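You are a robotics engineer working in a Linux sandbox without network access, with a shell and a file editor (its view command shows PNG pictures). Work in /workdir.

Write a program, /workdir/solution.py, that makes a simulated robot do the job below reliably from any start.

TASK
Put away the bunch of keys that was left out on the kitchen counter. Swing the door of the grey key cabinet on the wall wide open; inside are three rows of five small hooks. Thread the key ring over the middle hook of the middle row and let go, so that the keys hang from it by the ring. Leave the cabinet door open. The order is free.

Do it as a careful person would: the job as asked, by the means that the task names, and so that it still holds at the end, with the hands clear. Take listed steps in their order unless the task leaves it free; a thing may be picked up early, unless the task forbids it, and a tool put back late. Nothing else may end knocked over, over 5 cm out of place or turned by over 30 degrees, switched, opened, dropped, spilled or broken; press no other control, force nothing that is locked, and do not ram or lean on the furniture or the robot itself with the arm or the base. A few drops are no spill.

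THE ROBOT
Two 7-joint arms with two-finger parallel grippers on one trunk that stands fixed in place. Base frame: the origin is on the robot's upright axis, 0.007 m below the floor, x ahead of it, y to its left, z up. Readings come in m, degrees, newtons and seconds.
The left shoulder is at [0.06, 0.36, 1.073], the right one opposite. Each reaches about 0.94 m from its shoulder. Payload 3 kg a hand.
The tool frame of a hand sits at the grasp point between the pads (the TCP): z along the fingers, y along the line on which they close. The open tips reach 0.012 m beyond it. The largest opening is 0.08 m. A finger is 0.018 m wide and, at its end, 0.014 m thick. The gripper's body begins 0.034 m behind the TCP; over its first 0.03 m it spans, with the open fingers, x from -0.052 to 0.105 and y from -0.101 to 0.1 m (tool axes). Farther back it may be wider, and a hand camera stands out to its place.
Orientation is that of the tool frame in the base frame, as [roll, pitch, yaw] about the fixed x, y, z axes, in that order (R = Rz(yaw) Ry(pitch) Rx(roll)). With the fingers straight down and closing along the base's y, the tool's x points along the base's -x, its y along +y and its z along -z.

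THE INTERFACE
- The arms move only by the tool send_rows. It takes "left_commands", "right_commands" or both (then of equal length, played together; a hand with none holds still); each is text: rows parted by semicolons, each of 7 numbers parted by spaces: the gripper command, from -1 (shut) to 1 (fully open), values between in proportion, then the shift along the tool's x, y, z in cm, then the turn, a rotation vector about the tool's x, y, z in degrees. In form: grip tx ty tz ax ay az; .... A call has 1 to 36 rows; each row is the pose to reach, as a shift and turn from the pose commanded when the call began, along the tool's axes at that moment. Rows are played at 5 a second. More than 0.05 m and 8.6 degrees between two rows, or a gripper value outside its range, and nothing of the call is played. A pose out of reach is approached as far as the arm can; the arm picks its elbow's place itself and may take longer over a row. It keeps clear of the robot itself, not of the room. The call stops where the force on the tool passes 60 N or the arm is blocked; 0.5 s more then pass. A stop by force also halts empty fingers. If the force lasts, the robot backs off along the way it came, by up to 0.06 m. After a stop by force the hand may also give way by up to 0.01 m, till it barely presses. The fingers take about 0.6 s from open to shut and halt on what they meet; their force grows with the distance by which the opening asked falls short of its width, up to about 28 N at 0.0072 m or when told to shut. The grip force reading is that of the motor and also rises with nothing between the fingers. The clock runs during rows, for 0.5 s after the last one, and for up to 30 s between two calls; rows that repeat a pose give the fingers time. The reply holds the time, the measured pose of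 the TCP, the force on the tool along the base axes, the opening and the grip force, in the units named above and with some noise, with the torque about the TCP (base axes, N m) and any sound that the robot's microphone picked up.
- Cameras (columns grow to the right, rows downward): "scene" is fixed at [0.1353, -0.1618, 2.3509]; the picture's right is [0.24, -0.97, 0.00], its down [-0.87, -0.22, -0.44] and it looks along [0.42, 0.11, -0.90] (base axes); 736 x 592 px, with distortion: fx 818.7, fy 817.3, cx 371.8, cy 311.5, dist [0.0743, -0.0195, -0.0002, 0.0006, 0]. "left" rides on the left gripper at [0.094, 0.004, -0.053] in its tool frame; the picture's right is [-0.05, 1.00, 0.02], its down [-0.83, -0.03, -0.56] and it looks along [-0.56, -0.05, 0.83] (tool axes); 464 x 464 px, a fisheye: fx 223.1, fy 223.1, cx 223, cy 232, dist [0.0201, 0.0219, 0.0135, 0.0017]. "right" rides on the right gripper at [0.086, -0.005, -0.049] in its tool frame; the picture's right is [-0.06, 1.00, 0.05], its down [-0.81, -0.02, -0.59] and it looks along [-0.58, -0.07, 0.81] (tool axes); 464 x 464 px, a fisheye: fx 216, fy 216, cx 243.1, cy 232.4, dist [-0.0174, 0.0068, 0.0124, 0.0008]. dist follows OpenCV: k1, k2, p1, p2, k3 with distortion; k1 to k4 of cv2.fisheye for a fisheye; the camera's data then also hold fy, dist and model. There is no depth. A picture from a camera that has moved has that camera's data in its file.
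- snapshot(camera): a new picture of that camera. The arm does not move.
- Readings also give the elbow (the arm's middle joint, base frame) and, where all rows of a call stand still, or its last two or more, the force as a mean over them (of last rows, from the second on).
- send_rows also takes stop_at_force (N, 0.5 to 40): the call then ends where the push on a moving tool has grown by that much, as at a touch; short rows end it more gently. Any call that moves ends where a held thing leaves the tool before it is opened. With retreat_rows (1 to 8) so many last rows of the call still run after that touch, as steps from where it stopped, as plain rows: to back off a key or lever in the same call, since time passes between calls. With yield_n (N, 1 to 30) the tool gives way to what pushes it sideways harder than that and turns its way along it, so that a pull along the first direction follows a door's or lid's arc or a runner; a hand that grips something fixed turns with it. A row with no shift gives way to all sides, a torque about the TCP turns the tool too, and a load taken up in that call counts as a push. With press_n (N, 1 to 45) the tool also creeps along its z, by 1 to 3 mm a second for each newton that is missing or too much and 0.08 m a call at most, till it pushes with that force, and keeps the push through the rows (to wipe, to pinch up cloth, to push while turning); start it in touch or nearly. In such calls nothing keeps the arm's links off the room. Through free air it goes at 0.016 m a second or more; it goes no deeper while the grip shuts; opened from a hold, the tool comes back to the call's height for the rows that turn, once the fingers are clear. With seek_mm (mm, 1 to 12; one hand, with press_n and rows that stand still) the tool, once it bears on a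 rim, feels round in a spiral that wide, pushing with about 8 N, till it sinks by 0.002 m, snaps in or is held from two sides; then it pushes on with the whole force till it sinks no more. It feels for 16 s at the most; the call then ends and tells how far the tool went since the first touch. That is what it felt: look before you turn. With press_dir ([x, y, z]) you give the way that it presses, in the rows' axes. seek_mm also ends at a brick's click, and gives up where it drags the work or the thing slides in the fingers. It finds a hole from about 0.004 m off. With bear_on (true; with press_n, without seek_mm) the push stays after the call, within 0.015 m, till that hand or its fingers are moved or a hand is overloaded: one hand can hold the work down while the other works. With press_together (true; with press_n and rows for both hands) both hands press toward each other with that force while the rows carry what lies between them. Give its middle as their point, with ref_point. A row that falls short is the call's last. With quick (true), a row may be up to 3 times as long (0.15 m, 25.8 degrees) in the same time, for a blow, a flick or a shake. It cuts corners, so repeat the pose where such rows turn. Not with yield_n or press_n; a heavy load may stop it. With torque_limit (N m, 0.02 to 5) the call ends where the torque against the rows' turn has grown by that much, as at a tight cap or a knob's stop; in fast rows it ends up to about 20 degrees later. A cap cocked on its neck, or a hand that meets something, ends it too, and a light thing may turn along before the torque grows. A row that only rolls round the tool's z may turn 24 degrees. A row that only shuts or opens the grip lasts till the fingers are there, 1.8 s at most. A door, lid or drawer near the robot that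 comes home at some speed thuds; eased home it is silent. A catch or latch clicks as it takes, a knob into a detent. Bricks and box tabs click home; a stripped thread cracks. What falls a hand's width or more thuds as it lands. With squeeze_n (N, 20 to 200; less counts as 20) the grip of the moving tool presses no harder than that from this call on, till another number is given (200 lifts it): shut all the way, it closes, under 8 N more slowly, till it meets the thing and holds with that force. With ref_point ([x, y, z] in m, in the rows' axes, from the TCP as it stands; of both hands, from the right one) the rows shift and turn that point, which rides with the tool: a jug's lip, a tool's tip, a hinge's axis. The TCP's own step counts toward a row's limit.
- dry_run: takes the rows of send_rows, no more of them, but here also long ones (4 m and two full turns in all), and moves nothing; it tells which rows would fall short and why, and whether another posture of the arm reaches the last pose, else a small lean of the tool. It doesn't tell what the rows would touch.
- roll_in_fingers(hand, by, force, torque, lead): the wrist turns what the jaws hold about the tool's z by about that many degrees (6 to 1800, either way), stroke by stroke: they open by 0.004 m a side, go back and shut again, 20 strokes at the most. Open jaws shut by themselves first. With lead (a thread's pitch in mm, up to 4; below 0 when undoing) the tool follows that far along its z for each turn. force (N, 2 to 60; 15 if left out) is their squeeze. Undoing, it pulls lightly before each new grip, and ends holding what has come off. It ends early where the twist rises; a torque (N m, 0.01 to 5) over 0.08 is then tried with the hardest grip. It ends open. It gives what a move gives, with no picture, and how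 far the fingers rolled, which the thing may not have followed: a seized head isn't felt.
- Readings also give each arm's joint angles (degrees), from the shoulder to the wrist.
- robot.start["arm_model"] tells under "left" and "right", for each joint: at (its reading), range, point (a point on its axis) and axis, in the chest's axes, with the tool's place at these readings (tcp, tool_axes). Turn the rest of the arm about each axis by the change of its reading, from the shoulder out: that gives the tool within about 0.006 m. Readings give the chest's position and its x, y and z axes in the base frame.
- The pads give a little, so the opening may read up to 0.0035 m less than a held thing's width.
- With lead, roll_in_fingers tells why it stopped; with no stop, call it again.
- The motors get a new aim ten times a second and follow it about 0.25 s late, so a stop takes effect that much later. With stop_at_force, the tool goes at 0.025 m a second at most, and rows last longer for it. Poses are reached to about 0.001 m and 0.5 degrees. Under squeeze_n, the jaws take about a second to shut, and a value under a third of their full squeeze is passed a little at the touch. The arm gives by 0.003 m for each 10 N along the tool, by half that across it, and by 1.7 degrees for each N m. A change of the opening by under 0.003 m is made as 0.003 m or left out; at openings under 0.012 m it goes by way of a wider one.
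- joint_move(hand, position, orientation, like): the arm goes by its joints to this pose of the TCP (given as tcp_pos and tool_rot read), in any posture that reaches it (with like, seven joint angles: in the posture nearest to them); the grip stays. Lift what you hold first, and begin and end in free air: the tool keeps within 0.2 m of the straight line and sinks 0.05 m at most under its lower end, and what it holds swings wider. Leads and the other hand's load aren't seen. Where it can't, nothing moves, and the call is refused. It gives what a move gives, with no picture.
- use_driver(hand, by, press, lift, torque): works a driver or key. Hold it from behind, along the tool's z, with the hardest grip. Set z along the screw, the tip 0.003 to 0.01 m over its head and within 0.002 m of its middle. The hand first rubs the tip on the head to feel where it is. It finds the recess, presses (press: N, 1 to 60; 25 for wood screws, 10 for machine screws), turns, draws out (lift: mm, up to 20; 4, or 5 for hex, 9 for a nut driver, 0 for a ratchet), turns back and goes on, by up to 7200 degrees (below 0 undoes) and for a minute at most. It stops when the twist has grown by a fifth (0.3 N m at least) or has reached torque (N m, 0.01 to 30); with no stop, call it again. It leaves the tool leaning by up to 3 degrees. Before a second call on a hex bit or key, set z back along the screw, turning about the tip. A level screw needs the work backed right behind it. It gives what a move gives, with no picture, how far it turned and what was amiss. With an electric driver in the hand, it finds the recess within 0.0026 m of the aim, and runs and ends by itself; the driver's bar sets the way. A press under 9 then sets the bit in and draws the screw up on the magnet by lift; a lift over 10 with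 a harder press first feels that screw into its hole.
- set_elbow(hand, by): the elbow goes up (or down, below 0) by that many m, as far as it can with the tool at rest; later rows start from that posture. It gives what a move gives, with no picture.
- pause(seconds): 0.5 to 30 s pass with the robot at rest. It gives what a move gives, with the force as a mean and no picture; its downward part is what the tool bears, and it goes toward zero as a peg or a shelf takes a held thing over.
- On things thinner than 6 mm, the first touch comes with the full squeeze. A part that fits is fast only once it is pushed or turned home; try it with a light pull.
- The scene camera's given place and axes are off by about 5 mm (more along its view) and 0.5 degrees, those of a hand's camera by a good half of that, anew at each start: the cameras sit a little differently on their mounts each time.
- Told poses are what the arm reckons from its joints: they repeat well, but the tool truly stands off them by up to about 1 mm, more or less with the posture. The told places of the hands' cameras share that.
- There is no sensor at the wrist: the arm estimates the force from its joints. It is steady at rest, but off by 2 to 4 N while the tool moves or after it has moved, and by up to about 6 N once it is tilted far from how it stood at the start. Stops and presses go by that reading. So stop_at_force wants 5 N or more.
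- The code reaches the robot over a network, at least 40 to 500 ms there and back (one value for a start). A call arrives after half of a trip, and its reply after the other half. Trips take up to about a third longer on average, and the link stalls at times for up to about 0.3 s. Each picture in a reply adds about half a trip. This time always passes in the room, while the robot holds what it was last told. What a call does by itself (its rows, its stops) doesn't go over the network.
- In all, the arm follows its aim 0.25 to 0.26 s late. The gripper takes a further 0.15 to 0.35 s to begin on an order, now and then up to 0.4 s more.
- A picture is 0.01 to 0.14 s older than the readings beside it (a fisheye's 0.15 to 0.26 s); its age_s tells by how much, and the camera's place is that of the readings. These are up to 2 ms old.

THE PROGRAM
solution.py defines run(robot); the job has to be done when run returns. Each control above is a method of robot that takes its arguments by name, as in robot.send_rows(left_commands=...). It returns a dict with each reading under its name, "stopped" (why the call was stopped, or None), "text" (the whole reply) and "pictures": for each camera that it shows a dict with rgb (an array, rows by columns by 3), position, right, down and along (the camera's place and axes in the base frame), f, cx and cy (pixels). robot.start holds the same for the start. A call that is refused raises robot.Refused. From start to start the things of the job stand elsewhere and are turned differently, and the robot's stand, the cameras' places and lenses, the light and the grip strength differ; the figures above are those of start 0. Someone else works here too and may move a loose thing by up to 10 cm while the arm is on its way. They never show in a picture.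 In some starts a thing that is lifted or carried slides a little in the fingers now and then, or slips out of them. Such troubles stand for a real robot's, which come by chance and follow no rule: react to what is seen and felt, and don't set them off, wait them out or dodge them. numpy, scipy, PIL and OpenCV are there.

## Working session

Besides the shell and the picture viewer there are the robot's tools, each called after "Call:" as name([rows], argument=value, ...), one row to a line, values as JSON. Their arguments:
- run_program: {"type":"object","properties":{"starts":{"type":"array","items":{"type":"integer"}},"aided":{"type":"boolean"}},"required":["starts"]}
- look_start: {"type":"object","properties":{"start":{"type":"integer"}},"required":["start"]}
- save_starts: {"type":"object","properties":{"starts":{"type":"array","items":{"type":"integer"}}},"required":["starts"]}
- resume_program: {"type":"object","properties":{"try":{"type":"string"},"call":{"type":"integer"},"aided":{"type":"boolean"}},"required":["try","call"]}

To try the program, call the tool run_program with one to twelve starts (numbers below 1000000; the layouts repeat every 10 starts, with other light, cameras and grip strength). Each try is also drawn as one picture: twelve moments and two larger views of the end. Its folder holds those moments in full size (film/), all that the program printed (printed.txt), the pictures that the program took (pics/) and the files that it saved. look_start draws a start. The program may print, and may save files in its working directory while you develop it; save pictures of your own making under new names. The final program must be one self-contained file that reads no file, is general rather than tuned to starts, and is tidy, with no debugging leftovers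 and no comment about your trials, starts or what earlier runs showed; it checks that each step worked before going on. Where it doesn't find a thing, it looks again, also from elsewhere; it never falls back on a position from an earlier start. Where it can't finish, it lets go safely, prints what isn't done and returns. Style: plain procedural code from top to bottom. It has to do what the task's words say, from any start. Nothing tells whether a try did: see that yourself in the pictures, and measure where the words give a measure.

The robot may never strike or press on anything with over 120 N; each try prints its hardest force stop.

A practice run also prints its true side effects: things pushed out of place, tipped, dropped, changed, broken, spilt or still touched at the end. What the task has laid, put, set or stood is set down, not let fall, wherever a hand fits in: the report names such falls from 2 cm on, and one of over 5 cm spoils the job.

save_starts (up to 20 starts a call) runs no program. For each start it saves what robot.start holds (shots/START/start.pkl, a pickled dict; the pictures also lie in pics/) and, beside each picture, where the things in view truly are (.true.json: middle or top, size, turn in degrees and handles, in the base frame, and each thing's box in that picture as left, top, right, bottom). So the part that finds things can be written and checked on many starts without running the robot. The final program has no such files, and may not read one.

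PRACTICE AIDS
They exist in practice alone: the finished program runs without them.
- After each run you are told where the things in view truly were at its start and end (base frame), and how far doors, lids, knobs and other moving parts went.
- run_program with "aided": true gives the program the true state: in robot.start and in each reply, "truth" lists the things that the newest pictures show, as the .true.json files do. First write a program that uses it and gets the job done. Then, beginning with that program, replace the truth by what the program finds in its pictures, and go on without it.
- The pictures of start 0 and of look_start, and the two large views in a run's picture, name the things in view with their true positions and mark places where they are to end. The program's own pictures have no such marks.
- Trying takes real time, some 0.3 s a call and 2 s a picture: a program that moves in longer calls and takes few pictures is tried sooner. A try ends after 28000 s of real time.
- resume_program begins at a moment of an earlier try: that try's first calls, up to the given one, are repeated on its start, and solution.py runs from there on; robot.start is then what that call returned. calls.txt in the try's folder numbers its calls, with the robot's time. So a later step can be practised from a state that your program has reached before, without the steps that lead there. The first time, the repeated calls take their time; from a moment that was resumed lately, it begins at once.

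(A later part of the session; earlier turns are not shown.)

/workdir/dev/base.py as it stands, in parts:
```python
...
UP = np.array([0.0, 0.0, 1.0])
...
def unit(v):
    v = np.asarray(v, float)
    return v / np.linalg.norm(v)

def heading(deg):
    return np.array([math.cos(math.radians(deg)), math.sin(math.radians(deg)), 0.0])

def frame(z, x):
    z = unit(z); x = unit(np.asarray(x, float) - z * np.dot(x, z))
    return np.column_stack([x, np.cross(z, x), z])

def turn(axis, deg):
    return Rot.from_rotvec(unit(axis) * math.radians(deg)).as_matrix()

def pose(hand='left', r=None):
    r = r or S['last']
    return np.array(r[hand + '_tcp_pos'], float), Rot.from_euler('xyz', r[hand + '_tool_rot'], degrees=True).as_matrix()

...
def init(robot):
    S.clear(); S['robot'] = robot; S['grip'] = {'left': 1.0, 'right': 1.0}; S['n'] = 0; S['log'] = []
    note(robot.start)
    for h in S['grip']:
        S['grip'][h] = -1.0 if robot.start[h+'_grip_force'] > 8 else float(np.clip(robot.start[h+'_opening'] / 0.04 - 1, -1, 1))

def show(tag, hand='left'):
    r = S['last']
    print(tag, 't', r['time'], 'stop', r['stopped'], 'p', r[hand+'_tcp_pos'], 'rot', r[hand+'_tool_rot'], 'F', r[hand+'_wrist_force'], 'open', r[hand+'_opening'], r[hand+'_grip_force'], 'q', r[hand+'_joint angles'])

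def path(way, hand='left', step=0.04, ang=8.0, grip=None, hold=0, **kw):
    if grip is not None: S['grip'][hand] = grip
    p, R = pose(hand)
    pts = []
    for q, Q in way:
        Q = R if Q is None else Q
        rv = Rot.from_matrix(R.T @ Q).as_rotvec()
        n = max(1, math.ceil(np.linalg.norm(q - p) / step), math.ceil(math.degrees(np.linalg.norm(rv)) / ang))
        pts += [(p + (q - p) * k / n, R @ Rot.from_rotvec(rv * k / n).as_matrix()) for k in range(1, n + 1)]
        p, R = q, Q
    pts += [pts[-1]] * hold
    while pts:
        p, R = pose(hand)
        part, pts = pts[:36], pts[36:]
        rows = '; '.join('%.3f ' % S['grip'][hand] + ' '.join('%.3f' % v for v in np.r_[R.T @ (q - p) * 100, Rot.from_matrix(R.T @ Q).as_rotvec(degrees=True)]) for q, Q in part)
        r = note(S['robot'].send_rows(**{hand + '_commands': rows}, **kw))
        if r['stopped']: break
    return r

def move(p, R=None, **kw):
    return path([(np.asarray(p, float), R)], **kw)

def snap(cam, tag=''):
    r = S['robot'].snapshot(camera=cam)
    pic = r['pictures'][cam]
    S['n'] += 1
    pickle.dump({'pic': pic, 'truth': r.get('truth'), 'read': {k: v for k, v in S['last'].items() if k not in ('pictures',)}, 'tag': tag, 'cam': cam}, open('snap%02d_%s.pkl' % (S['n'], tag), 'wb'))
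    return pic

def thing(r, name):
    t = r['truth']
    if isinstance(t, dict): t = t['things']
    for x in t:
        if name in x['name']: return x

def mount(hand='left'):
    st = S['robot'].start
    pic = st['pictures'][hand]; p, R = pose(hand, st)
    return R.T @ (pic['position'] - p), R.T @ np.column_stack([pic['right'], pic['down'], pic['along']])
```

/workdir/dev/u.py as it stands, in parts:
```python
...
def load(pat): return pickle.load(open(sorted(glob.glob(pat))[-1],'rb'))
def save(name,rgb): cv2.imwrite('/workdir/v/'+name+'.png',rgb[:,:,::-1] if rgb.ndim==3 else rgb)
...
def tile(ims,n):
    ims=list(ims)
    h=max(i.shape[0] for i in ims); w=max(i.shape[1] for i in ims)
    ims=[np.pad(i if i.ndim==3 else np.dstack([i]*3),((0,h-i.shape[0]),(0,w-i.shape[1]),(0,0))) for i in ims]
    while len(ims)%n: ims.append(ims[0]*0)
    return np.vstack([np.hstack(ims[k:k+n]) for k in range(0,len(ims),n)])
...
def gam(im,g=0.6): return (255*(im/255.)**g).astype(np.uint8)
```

View /workdir/v/a.png

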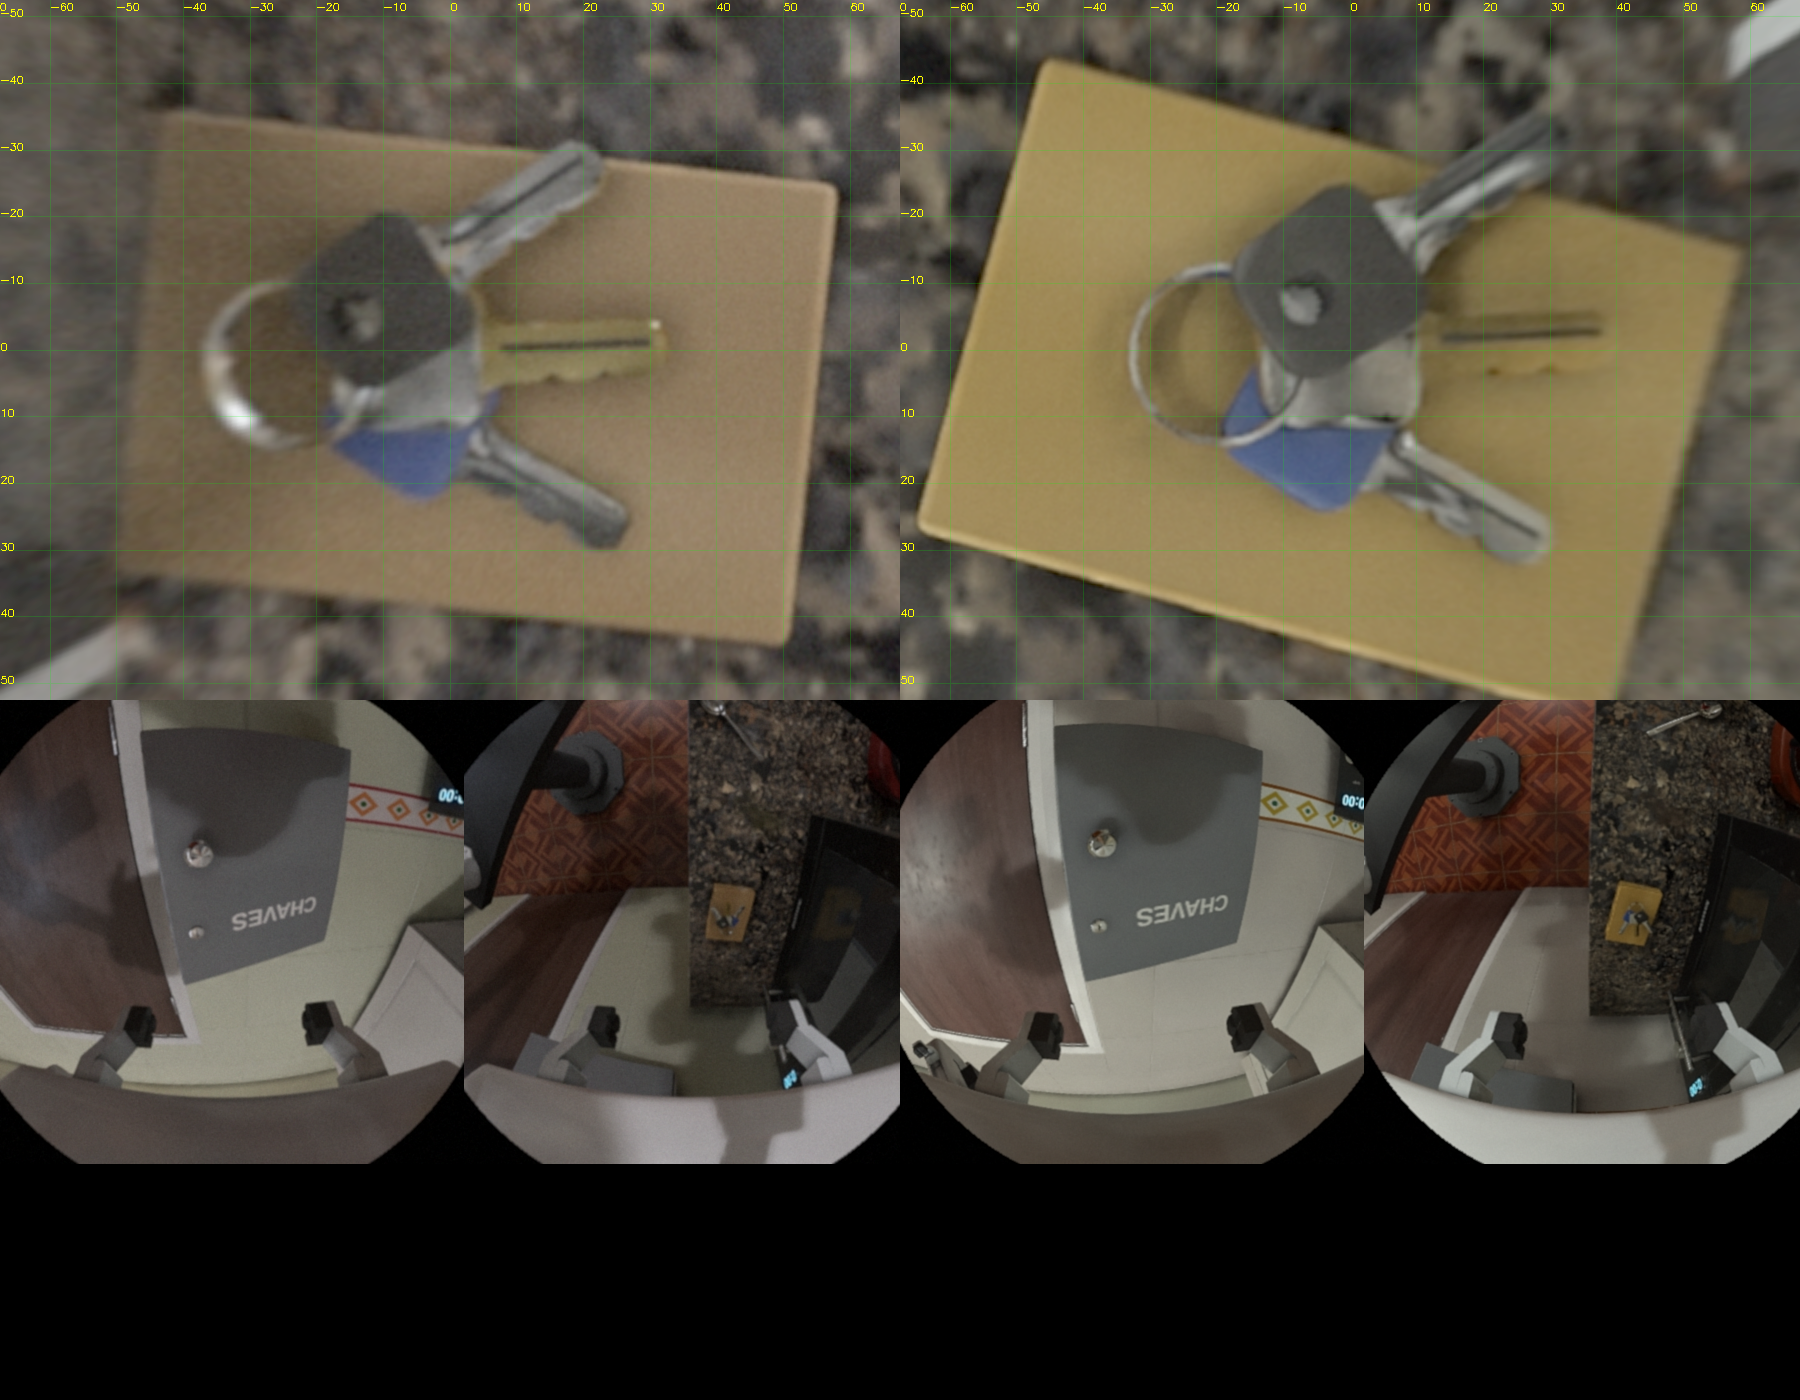

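```bash
cd /workdir; cat > dev/e2.py <<'EOF'

def run(robot):
    init(robot)
    keys = thing(robot.start, 'bunch'); door = thing(robot.start, 'door')
    piv = np.array(door['pivot']); knob = np.array(door['handles'][0])
    u = turn(UP, door['now'] + 8.27) @ unit((knob - piv) * [1, 1, 0])
    n = np.cross(u, UP)
    k = np.array(keys['centre']); ex = heading(keys['yaw'])
    R = frame(-UP, ex * np.sign(ex @ n))
    g = k - ex * 0.004
    path([(g + UP * 0.25 + u * .05, R), (g + UP * 0.03, R)], grip=0.7); show('above')
    snap('left', 'above')
    r = move(g + UP * 0.002, R, stop_at_force=5, step=0.002); show('touch')
    p, _ = pose()
    print('touch height over foot', p[2] - keys['foot_top_z'][0])
    move(np.r_[g[:2], p[2] + 0.0005], R); show('up')
    snap('left', 'pre')
    move(pose()[0], R, grip=-1, hold=2); show('shut')
    snap('left', 'shut')
    move(g + UP * 0.06, R, step=0.01); show('lift')
    snap('left', 'lift')
    R2 = turn(n, -80) @ R
    if R2[:, 2] @ u < 0: R2 = turn(n, 80) @ R
    path([(g + UP * 0.2 + n * 0.2 + u * 0.1, R), (piv + n * 0.55 + u * 0.1 - UP * 0.05, R2)]); show('tilt')
    snap('left', 'tilt'); snap('scene', 'tilts')
    H = 'right'
    def at(a):
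        T = turn(UP, -(a - door['now']))
        nd = turn(UP, -a) @ n
        return piv + T @ (knob - piv), frame(-nd * math.cos(.5) - UP * math.sin(.5), -UP), nd
    p, R, nd = at(door['now'])
    move(p + nd * 0.10, R, hand=H); show('preknob', H)
    snap(H, 'preknob')
    move(p + nd * 0.04, R, hand=H); show('preknob', H)
    snap(H, 'preknob2')
    move(p, R, hand=H, stop_at_force=8); show('knob', H)
    snap(H, 'knob')
    move(p, R, hand=H, grip=-1, hold=2); show('knobshut', H)
    for a in (25, 35, 45):
        path([at(b)[:2] for b in np.linspace(max(a - 10, door['now']) if a > 25 else door['now'], a, 8)[1:]], hand=H); show('pull', H)
    snap('scene', 'pulled')
    p, R, nd = at(45)
    move(p, R, hand=H, grip=1, hold=2)
    move(p + nd * 0.05, R, hand=H); show('off', H)
    R = frame(-n * 0.5 - u * 0.7 - UP * 0.5, -UP)
    path([(piv + u * 0.2 + n * 0.36, None), (piv + u * 0.32 + n * 0.30, R), (piv + u * 0.28 + n * 0.14, R)], hand=H, grip=-1); show('inside', H)
    snap(H, 'inside')
    def ins(a):
        return piv + turn(UP, -a) @ (u * 0.25 - n * 0.02), frame(-u - UP * 0.5, -UP)
    move(*ins(36), hand=H)
    for a in (60, 80, 100):
        path([ins(b) for b in np.linspace(a - 20, a, 8)], hand=H); show('push', H)
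    snap('scene', 'pushed')
    hook = piv + u * 0.1515 - n * 0.0484 + UP * 0.009
    c0, C = mount(H)
    def cam_at(c, R): return move(c - R @ c0, R, hand=H)
    R = frame(-n * math.cos(.6) - UP * math.sin(.6), -UP)
    move(piv + u * .15 + n * .25, hand=H)
    cam_at(hook + n * 0.28, R); show('v1', H); snap(H, 'v1')
    cam_at(hook + n * 0.15, R); show('v2', H); snap(H, 'v2')
    R = frame(-n * math.cos(.2) - UP * math.sin(.2), -UP)
    cam_at(hook + n * 0.10 - UP * 0.02, R); show('v3', H); snap(H, 'v3')
    cam_at(hook + n * 0.10 - UP * 0.08, R); show('v4', H); snap(H, 'v4')
    R = turn(UP, 35) @ R
    cam_at(hook + n * 0.13 + u * 0.1, R); show('v5', H); snap(H, 'v5')
    snap('left', 'end')
EOF
cat dev/base.py dev/e2.py > solution.py
```

```text
(no output)
```

Call:
run_program(starts=[1,2], aided=true)

```text
start 1: the program ran to its end; ended at 43 s after 44 calls; force stops 0; side effects: house keys is still touched; picture: runs/003_start1/film.png
truly, at the start (base frame, m): key cabinet door middle [0.707, -0.155, 1.297], turned to 0.0 degrees (shut 0.0, open 105.0); bunch of keys middle [0.669, 0.251, 0.935], turned 150.0 degrees
truly, at the end (base frame, m): key cabinet door middle [0.66, -0.062, 1.297], turned to 40.6 degrees (shut 0.0, open 105.0); bunch of keys middle [0.329, 0.251, 1.248], turned 139.0 degrees
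truly, parts that move: key cabinet door turns from 0 (shut) to 105 (open) degrees: 0 at the start, 0 to 44.5 on the way, 40.6 at the end; microwave door turns from 0 (shut) to 100 (open) degrees: 0 at the start, 0 to 0 on the way, 0 at the end; microwave stop button slides from 0 (shut) to 2 (open) mm: -0 at the start, -0 to -0 on the way, -0 at the end; microwave turntable turns from 0 (shut) to 90 (open) degrees: 0 at the start, 0 to 0 on the way, 0 at the end; coffee machine switch turns from -7 (shut) to 7 (open) degrees: -7 at the start, -7 to -7 on the way, -7 at the end; microwave time dial turns from 0 (shut) to 330 (open) degrees: -0 at the start, -0 to -0 on the way, -0 at the end; microwave start button slides from 0 (shut) to 2 (open) mm: -0 at the start, -0 to -0 on the way, -0 at the end; right counter cupboard door turns from 0 (shut) to 94 (open) degrees: 0 at the start, 0 to 0 on the way, 0 at the end
preknob t 20.4 stop None p [0.581, -0.1778, 1.2632] rot [-179.8, 61.2, 137.5] F [-0.2, 2.3, -0.1] open 0.0799 0.1 q [-6.2, -15.0, 36.5, 118.2, -55.9, 64.9, 94.7]
knob t 22.6 stop None p [0.6107, -0.2035, 1.2619] rot [179.8, 61.5, 137.0] F [0.2, 2.1, -1.6] open 0.0799 0.0 q [-8.2, -12.3, 34.6, 116.7, -58.7, 61.9, 94.3]
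knobshut t 24.4 stop None p [0.6107, -0.2037, 1.2621] rot [179.9, 61.5, 137.0] F [-0.9, -0.3, -0.5] open 0.0346 28.9 q [-8.2, -12.3, 34.6, 116.6, -58.8, 62.0, 94.4]
pull t 26.3 stop None p [0.5623, -0.1074, 1.2622] rot [179.5, 61.4, 110.7] F [-0.7, -3.1, 0.6] open 0.0343 29.6 q [4.4, 13.6, 48.3, 89.2, -64.3, 113.2, 114.5]
pull t 28.3 stop None p [0.5549, -0.0615, 1.2619] rot [-179.9, 61.2, 102.2] F [3.4, -3.3, 2.3] open 0.0346 29.0 q [18.7, 28.2, 45.1, 69.8, -69.7, 130.6, 118.7]
pull t 30.4 stop None p [0.5552, -0.0195, 1.2619] rot [-179.5, 61.3, 93.2] F [10.8, -3.9, 4.6] open 0.0346 29.6 q [40.5, 49.1, 34.2, 32.0, -84.1, 144.5, 108.8]
off t 32.5 stop None p [0.5538, -0.0131, 1.2621] rot [179.7, 61.3, 92.7] F [-0.4, -0.3, 0.2] open 0.0799 0.1 q [45.1, 54.1, 31.5, 22.5, -89.0, 144.6, 103.2]
inside t 34.0 stop None p [0.5256, -0.0003, 1.2689] rot [-179.6, 61.4, 93.2] F [-0.3, -1.3, -0.2] open 0.0 22.7 q [50.2, 56.9, 30.3, 16.0, -92.9, 147.5, 99.3]
push t 35.6 stop None p [0.5273, -0.001, 1.2705] rot [179.9, 61.8, 95.5] F [-0.7, 0.2, -0.4] open 0.0 22.4 q [54.1, 62.2, 26.2, 6.1, -97.2, 144.7, 90.9]
push t 36.4 stop None p [0.5282, -0.0004, 1.2715] rot [179.8, 61.8, 96.0] F [-0.1, 0.2, 0.0] open 0.0 22.8 q [54.2, 62.3, 26.1, 5.8, -97.3, 144.3, 90.4]
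push t 37.2 stop None p [0.5287, 0.0007, 1.272] rot [-179.8, 61.4, 96.8] F [-0.3, -0.8, 0.2] open 0.0 22.5 q [54.5, 62.1, 22.5, 5.9, -93.4, 143.8, 90.3]
v1 t 38.9 stop None p [0.5308, 0.0007, 1.2769] rot [-179.9, 61.6, 97.6] F [-0.8, -0.8, -0.7] open 0.0 22.6 q [54.3, 61.4, 22.4, 6.5, -93.4, 143.1, 89.7]
v2 t 39.8 stop None p [0.5346, -0.0007, 1.2778] rot [-179.4, 61.1, 98.5] F [-1.2, 0.0, -0.4] open 0.0 22.6 q [53.9, 61.1, 22.7, 6.8, -93.0, 142.6, 89.6]
v3 t 40.6 stop None p [0.5373, -0.0019, 1.2798] rot [-180.0, 61.6, 98.5] F [-1.3, 0.0, -0.2] open 0.0 23.4 q [54.0, 61.6, 22.1, 6.0, -93.5, 141.9, 88.6]
v4 t 41.5 stop None p [0.54, -0.0036, 1.2806] rot [-179.8, 61.6, 98.6] F [-1.2, -0.3, 0.0] open 0.0 22.5 q [53.5, 61.1, 22.2, 6.8, -93.2, 141.7, 88.8]
v5 t 42.4 stop None p [0.5411, -0.0033, 1.281] rot [-179.8, 61.6, 99.2] F [-0.7, 0.5, 0.4] open 0.0 22.3 q [53.7, 61.5, 21.9, 6.0, -93.5, 141.2, 88.0]

start 2: the program ran to its end; ended at 56 s after 44 calls; force stops 8, the hardest at 85 N; side effects: house keys is still touched; key box door1 is still touched; picture: runs/003_start2/film.png
truly, at the start (base frame, m): key cabinet door middle [0.714, -0.059, 1.301], turned to 14.3 degrees (shut 0.0, open 105.0); bunch of keys middle [0.737, 0.274, 0.938], turned -38.0 degrees; middle third key hook top [0.775, -0.119, 1.31], turned -133.0 degrees
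truly, at the end (base frame, m): key cabinet door middle [0.74, -0.087, 1.301], turned to -0.0 degrees (shut 0.0, open 105.0); bunch of keys middle [0.351, 0.299, 1.245], turned -39.0 degrees
truly, parts that move: key cabinet door turns from 0 (shut) to 105 (open) degrees: 14.3 at the start, -0 to 41.5 on the way, -0 at the end; microwave door turns from 0 (shut) to 100 (open) degrees: 0 at the start, 0 to 0 on the way, 0 at the end; microwave stop button slides from 0 (shut) to 2 (open) mm: -0 at the start, -0 to -0 on the way, -0 at the end; microwave time dial turns from 0 (shut) to 330 (open) degrees: -0 at the start, -0 to -0 on the way, -0 at the end; microwave start button slides from 0 (shut) to 2 (open) mm: -0 at the start, -0 to -0 on the way, -0 at the end; microwave turntable turns from 0 (shut) to 90 (open) degrees: 0 at the start, 0 to 0 on the way, 0 at the end; coffee machine switch turns from -7 (shut) to 7 (open) degrees: -7 at the start, -7 to -7 on the way, -7 at the end; right counter cupboard door turns from 0 (shut) to 94 (open) degrees: 0 at the start, 0 to 0 on the way, 0 at the end
imit at 70 N (the readings are from after the stop); the commanded pose is now the measured one p [0.5806, 0.0132, 1.2669] rot [178.4, 62.1, 102.6] F [12.9, 3.1, -1.7] open 0.0339 43.3 q [48.0, 51.6, 19.4, 26.2, -79.7, 133.3, 98.8]
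push t 41.1 stop stopped in row 4 (right hand): the held thing left the tool; the commanded pose is now the measured one p [0.5559, -0.0021, 1.2669] rot [178.2, 60.1, 166.8] F [2.8, -0.1, -2.7] open 0.0 31.7 q [17.6, -8.8, 25.7, 114.6, -60.7, 50.1, 88.0]
push t 42.6 stop stopped in row 4 (right hand): the force on the tool passed its limit at 60 N (the readings are from after the stop); the commanded pose is now the measured one p [0.5646, 0.0172, 1.2782] rot [179.2, 61.5, -173.5] F [0.8, -1.5, -1.2] open 0.0 32.2 q [17.3, -10.1, 20.2, 117.6, -59.4, 28.1, 75.1]
push t 43.8 stop stopped in row 3 (right hand): the force on the tool passed its limit at 85 N (the readings are from after the stop); the commanded pose is now the measured one p [0.5556, 0.041, 1.2805] rot [175.4, 63.6, -173.0] F [0.1, 1.4, -1.4] open 0.0 31.7 q [17.3, -9.1, 21.3, 117.0, -63.3, 24.5, 78.8]
v1 t 47.6 stop None p [0.6332, 0.0049, 1.3533] rot [-178.8, 56.0, 141.5] F [0.8, -1.0, -3.0] open 0.0 31.8 q [29.6, 22.0, 25.6, 63.2, -65.8, 95.8, 85.0]
v2 t 49.7 stop stopped in row 4 (right hand): the force on the tool passed its limit at 62 N (the readings are from after the stop); the commanded pose is now the measured one p [0.7197, -0.0735, 1.3528] rot [-180.0, 55.3, 139.2] F [-1.9, 0.9, -1.6] open 0.0 31.5 q [22.3, 25.7, 21.9, 58.1, -63.9, 87.7, 78.9]
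v3 t 51.4 stop stopped in row 3 (right hand): the force on the tool passed its limit at 75 N (the readings are from after the stop); the commanded pose is now the measured one p [0.7206, -0.0732, 1.349] rot [179.9, 68.5, 138.7] F [-8.2, 0.2, -2.4] open 0.0 31.3 q [24.3, 21.9, 18.4, 68.8, -75.1, 83.3, 87.1]
v4 t 53.0 stop stopped in row 2 (right hand): the force on the tool passed its limit at 81 N (the readings are from after the stop); the commanded pose is now the measured one p [0.7225, -0.0722, 1.3415] rot [175.2, 78.7, 135.3] F [-7.9, 5.1, -3.1] open 0.0 31.8 q [25.5, 19.5, 16.0, 77.0, -84.8, 80.0, 94.9]
v5 t 55.4 stop stopped in row 5 (right hand): the force on the tool passed its limit at 60 N (the readings are from after the stop); the commanded pose is now the measured one p [0.6754, -0.112, 1.3827] rot [174.1, 79.1, 165.6] F [-2.8, -1.5, -4.0] open 0.0 31.6 q [13.4, -5.5, 11.2, 104.0, -82.1, 32.3, 90.0]
```

```bash
cd /workdir; head -8 runs/003_start1/printed.txt; head -16 runs/003_start2/printed.txt; cat > /tmp/a.py <<'EOF'
exec(open('/workdir/dev/u.py').read())
ims=[]
for s in (1,2):
    for t in ['pre','shut','lift','tilt']:
        im=load(f'runs/003_start{s}/snap*_{t}.pkl')['pic']['rgb']
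        ims.append(cv2.resize(gam(im[240:400,130:330]),None,fx=2.32,fy=2.32,interpolation=cv2.INTER_CUBIC))
a=tile(ims,4)
b=tile([gam(load(f'runs/003_start1/snap*_{t}.pkl')['pic']['rgb']) for t in ['preknob','preknob2','knob','tilt']],4)
save('a',np.vstack([a,b]))
EOF
python3 /tmp/a.py
```

```text
above t 4.2 stop None p [0.6723, 0.2488, 0.9653] rot [179.8, 0.1, 150.3] F [-1.1, -0.3, 1.1] open 0.068 0.0 q [26.2, 19.9, -17.1, 109.1, 7.1, 51.9, -24.1]
touch t 7.8 stop stopped in row 15 (left hand): the force on the tool changed by as much as was asked; the commanded pose now lies on the row's line, as far along as the tool got p [0.6727, 0.2488, 0.9438] rot [-179.9, -0.2, 149.8] F [-0.3, -0.5, 1.5] open 0.068 0.0 q [25.5, 21.8, -16.4, 109.5, 8.0, 50.0, -25.2]
touch height over foot 0.012799999999999923
up t 8.5 stop None p [0.6723, 0.2493, 0.944] rot [-179.9, -0.2, 149.8] F [-0.7, -0.1, 0.7] open 0.068 0.2 q [25.5, 21.7, -16.4, 109.6, 8.0, 49.9, -25.2]
shut t 10.3 stop None p [0.6724, 0.2492, 0.9441] rot [179.9, 0.3, 150.2] F [0.5, -0.1, 0.3] open 0.0497 28.5 q [25.6, 21.5, -16.5, 110.1, 8.0, 49.1, -24.7]
lift t 12.2 stop None p [0.672, 0.2497, 0.9942] rot [180.0, 0.0, 149.9] F [0.0, 0.4, 0.3] open 0.0497 28.5 q [25.7, 17.6, -16.8, 107.6, 6.1, 55.6, -23.9]
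tilt t 16.2 stop None p [0.3376, 0.2564, 1.249] rot [-100.4, -12.5, 139.6] F [1.2, -2.1, 0.6] open 0.0497 28.8 q [30.6, -23.9, -37.1, 130.2, 47.1, 123.4, -19.7]
preknob t 19.1 stop None p [0.5384, -0.1359, 1.2612] rot [-179.8, 61.3, 137.3] F [1.0, 1.8, -0.2] open 0.0799 0.0 q [-3.3, -17.6, 40.3, 119.1, -52.8, 70.1, 96.8]
above t 3.7 stop None p [0.7346, 0.2756, 0.9682] rot [-179.9, 0.1, 142.2] F [-1.7, 0.0, 0.7] open 0.0679 0.1 q [3.3, 28.6, 4.5, 93.9, -2.3, 57.5, -29.3]
touch t 7.5 stop stopped in row 14 (left hand): the force on the tool changed by as much as was asked; the commanded pose now lies on the row's line, as far along as the tool got p [0.7335, 0.2765, 0.9473] rot [-179.9, 0.1, 141.7] F [-1.3, -0.1, 2.8] open 0.0679 0.0 q [3.2, 29.8, 4.5, 95.1, -2.6, 55.1, -29.7]
touch height over foot 0.012299999999999978
up t 8.4 stop None p [0.7334, 0.2762, 0.9475] rot [179.6, 0.0, 142.2] F [-1.7, -0.2, 2.1] open 0.0679 0.3 q [3.5, 29.7, 4.2, 95.3, -3.0, 54.9, -28.9]
shut t 10.8 stop None p [0.7337, 0.2769, 0.9475] rot [-179.7, -0.2, 141.9] F [-1.3, 1.2, 0.1] open 0.0495 42.7 q [3.2, 30.0, 4.5, 94.8, -2.5, 55.6, -29.6]
lift t 13.0 stop None p [0.734, 0.2759, 0.9985] rot [-179.7, -0.2, 141.9] F [-1.2, 0.6, 1.2] open 0.0495 43.2 q [3.1, 26.8, 4.7, 92.0, -2.2, 61.6, -29.7]
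tilt t 17.7 stop None p [0.3522, 0.3088, 1.248] rot [-100.5, -2.0, 140.2] F [-5.8, -0.1, 0.3] open 0.0495 43.0 q [-1.4, -14.8, -16.7, 124.3, 45.9, 134.9, -40.5]
preknob t 21.3 stop None p [0.5517, -0.0053, 1.2655] rot [179.6, 61.3, 124.4] F [1.1, -2.4, -1.2] open 0.08 0.0 q [23.1, 18.2, 38.4, 82.1, -67.7, 109.6, 109.5]
preknob t 22.8 stop None p [0.5873, -0.0539, 1.2649] rot [-179.9, 61.4, 125.4] F [1.0, -0.1, -1.9] open 0.08 0.1 q [16.9, 13.5, 36.1, 88.0, -66.2, 101.3, 106.7]
knob t 25.5 stop None p [0.6111, -0.0872, 1.2647] rot [-179.9, 61.3, 125.5] F [0.4, 1.5, -3.1] open 0.08 0.1 q [13.6, 11.5, 34.2, 90.4, -65.9, 96.4, 104.9]
knobshut t 27.1 stop None p [0.61, -0.0866, 1.2646] rot [-180.0, 61.3, 124.9] F [-1.8, -2.0, -3.4] open 0.0347 43.5 q [13.9, 11.8, 34.2, 90.0, -65.8, 97.1, 105.2]
pull t 29.4 stop None p [0.5928, -0.0438, 1.2647] rot [-179.9, 61.2, 114.5] F [3.7, 0.5, -3.5] open 0.0347 42.3 q [24.4, 24.5, 33.6, 72.5, -69.0, 115.8, 109.7]
pull t 31.5 stop None p [0.5839, 0.0007, 1.2647] rot [179.9, 61.4, 104.1] F [3.2, 0.7, -2.9] open 0.0347 42.9 q [41.0, 44.6, 27.3, 39.2, -78.3, 132.4, 104.9]
pull t 32.6 stop None p [0.5836, 0.0059, 1.2648] rot [-179.8, 61.2, 103.3] F [4.4, 1.0, -2.6] open 0.0347 42.7 q [46.5, 52.7, 23.6, 24.6, -82.7, 134.5, 98.1]
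off t 35.4 stop None p [0.5813, 0.0076, 1.2659] rot [179.9, 61.6, 103.3] F [2.1, 1.2, -2.9] open 0.08 0.1 q [46.6, 52.2, 23.5, 25.5, -82.6, 134.5, 98.5]
inside t 37.0 stop stopped in row 1 (right hand): the force on the tool passed its limit at 70 N (the readings are from after the stop); the commanded pose is now the measured one p [0.5806, 0.0132, 1.2669] rot [178.4, 62.1, 102.6] F [12.9, 3.1, -1.7] open 0.0339 43.3 q [48.0, 51.6, 19.4, 26.2, -79.7, 133.3, 98.8]
```

View /workdir/v/a.png

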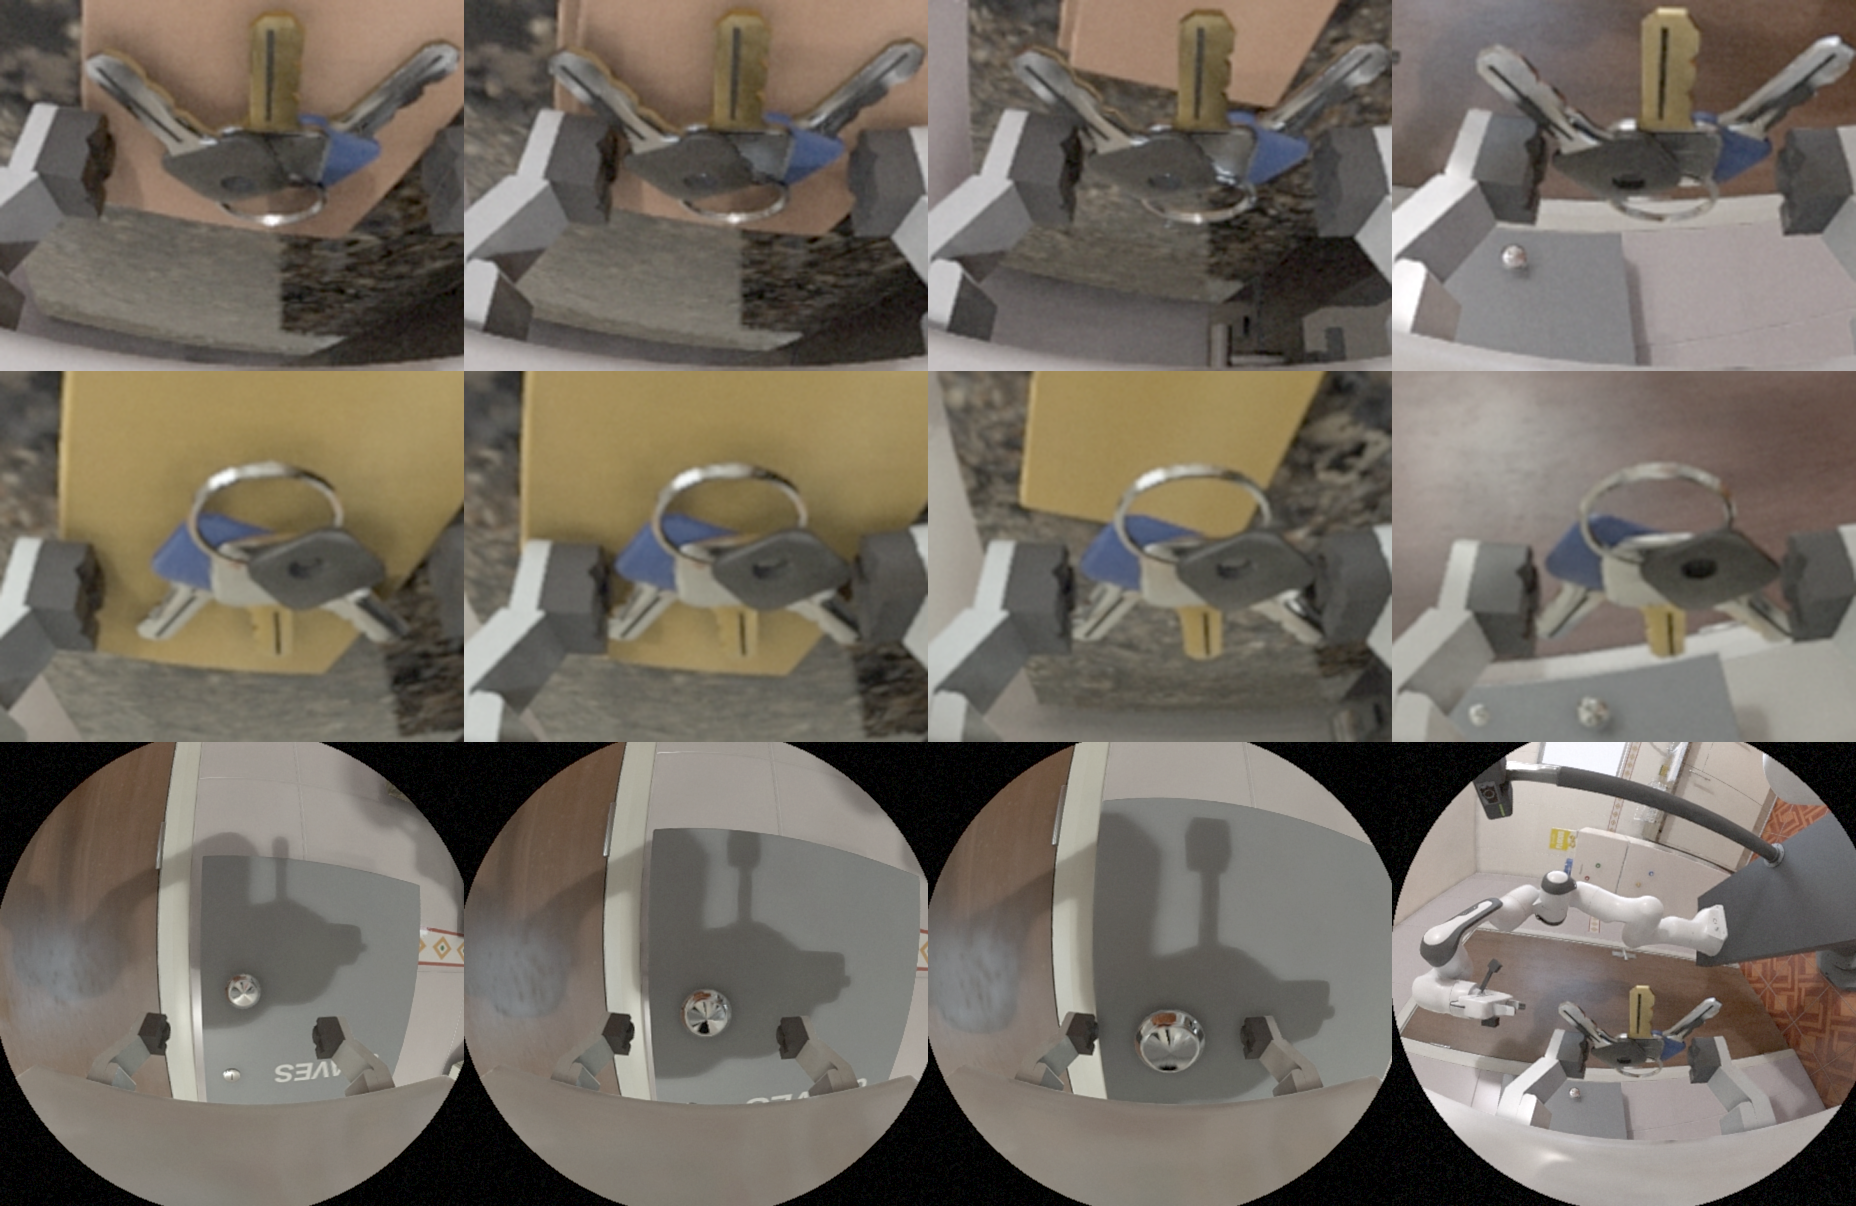

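```bash
cd /workdir; python3 - <<'EOF'
s=open('dev/base.py').read()
s=s.replace("""        if r['stopped']: break
""","""        if r['stopped']:
            if 'stop_at_force' not in kw: show('STOP', hand); raise RuntimeError(r['stopped'])
            break
        if np.linalg.norm(pose(hand)[0] - part[-1][0]) > 0.008: show('SHORT', hand); print(r['text'][:300]); raise RuntimeError('short')
""")
s=s.replace("'stop', r['stopped'],","'stop', str(r['stopped'])[:90],")
open('dev/base.py','w').write(s)
EOF
cat > dev/e3.py <<'EOF'

def run(robot):
    init(robot)
    keys = thing(robot.start, 'bunch'); door = thing(robot.start, 'door')
    piv = np.array(door['pivot']); knob = np.array(door['handles'][0])
    u = turn(UP, door['now'] + 8.27) @ unit((knob - piv) * [1, 1, 0])
    n = np.cross(u, UP)
    def W(a, b, c): return piv + a * u + b * n + c * UP
    def facing(d, pitch, up=-1): return frame(d * math.cos(math.radians(pitch)) - UP * math.sin(math.radians(pitch)), UP * up + d * up)
    X = np.array([1., 0, 0])
    move([0.22, -0.36, 1.45], frame(-UP, -X), hand='right'); show('park', 'right')
    move([0.36, 0.2, 1.33], facing(heading(-15), 45)); show('look'); snap('left', 'look'); snap('right', 'park')
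    def at(a):
        T = turn(UP, -(a - door['now']))
        nd = turn(UP, -a) @ n
        return piv + T @ (knob - piv), facing(-nd, 35), nd
    p, R, nd = at(door['now'])
    move(p + nd * 0.12 + UP * 0.04, R); show('preknob'); snap('left', 'preknob')
    move(p + nd * 0.03, R)
    move(p, R, stop_at_force=8); show('knob')
    move(p, R, grip=-1, hold=2); show('knobshut')
    path([at(b)[:2] for b in np.linspace(door['now'], 50, 20)[1:]]); show('pull')
    p, R, nd = at(50)
    move(p, R, grip=1, hold=2)
    move(p + nd * 0.06, R); show('off'); snap('left', 'off')
    k = np.array(keys['centre']); ex = heading(keys['yaw'])
    side = np.sign(ex @ n)
    R = frame(-UP, ex * side)
    g = k - ex * 0.004
    path([(W(-0.05, 0.36, -0.1), R), (g + UP * 0.15, R), (g + UP * 0.025, R)], grip=0.7); show('above')
    snap('scene', 'above')
    r = move(g + UP * 0.002, R, stop_at_force=5, step=0.002); show('touch')
    p, _ = pose()
    move(np.r_[g[:2], p[2] + 0.0003], R)
    move(pose()[0], R, grip=-1, hold=2); show('shut')
    move(g + UP * 0.05, R, step=0.01); show('lift')
    R2 = facing(-n, 30, -side)
    path([(g + UP * 0.15, R), (W(0.0, 0.36, -0.1), facing(-n, 60))]); show('mid')
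    path([(W(0.2, 0.33, 0), facing(-n, 45) @ turn(UP, 90 if side < 0 else 0))]); show('mid2')
    path([(W(0.33, 0.30, 0), R2)]); show('mid3')
    move(W(0.33, 0.11, 0), R2); show('in'); snap('scene', 'in')
    def ins(a):
        return W(0.26 * math.cos(math.radians(a)) + 0.106, 0.26 * math.sin(math.radians(a)) - 0.08, 0), R2
    path([ins(b) for b in np.linspace(45, 98, 30)]); show('push'); snap('scene', 'pushed')
    hook = W(0.1515, -0.0484, 0.009)
    c0, C = mount()
    def cam_at(c, R): return move(c - R @ c0, R)
    R = facing(-n, 30 if side > 0 else 10, -side)
    move(hook + n * 0.22, R); show('v1'); snap('left', 'v1')
    move(hook + n * 0.10, R); show('v2'); snap('left', 'v2')
    move(hook + n * 0.06 + u * 0.03 - UP * 0.03, turn(UP, 20) @ R); show('v3'); snap('left', 'v3')
    move(hook + n * 0.04 + UP * 0.03 * side, R); show('v4'); snap('left', 'v4')
    move(hook + n * 0.03 - UP * 0.02, R); show('v5'); snap('left', 'v5'); snap('scene', 'v5s')
    if door['now'] < 16:
        move(W(0.1, 0.45, 0), None)
        H = 'right'; c0, C = mount(H)
        R = facing(-unit(n + u * 0.8), 30)
        move(hook + n * 0.2 + u * 0.2, R, hand=H)
        move(hook + n * 0.12 + u * 0.11 - R @ c0, R, hand=H); snap(H, 'r1')
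        move(hook + n * 0.12 + u * 0.06 - R @ c0, R, hand=H); snap(H, 'r2')
EOF
cat dev/base.py dev/e3.py > solution.py
```

```text
(no output)
```

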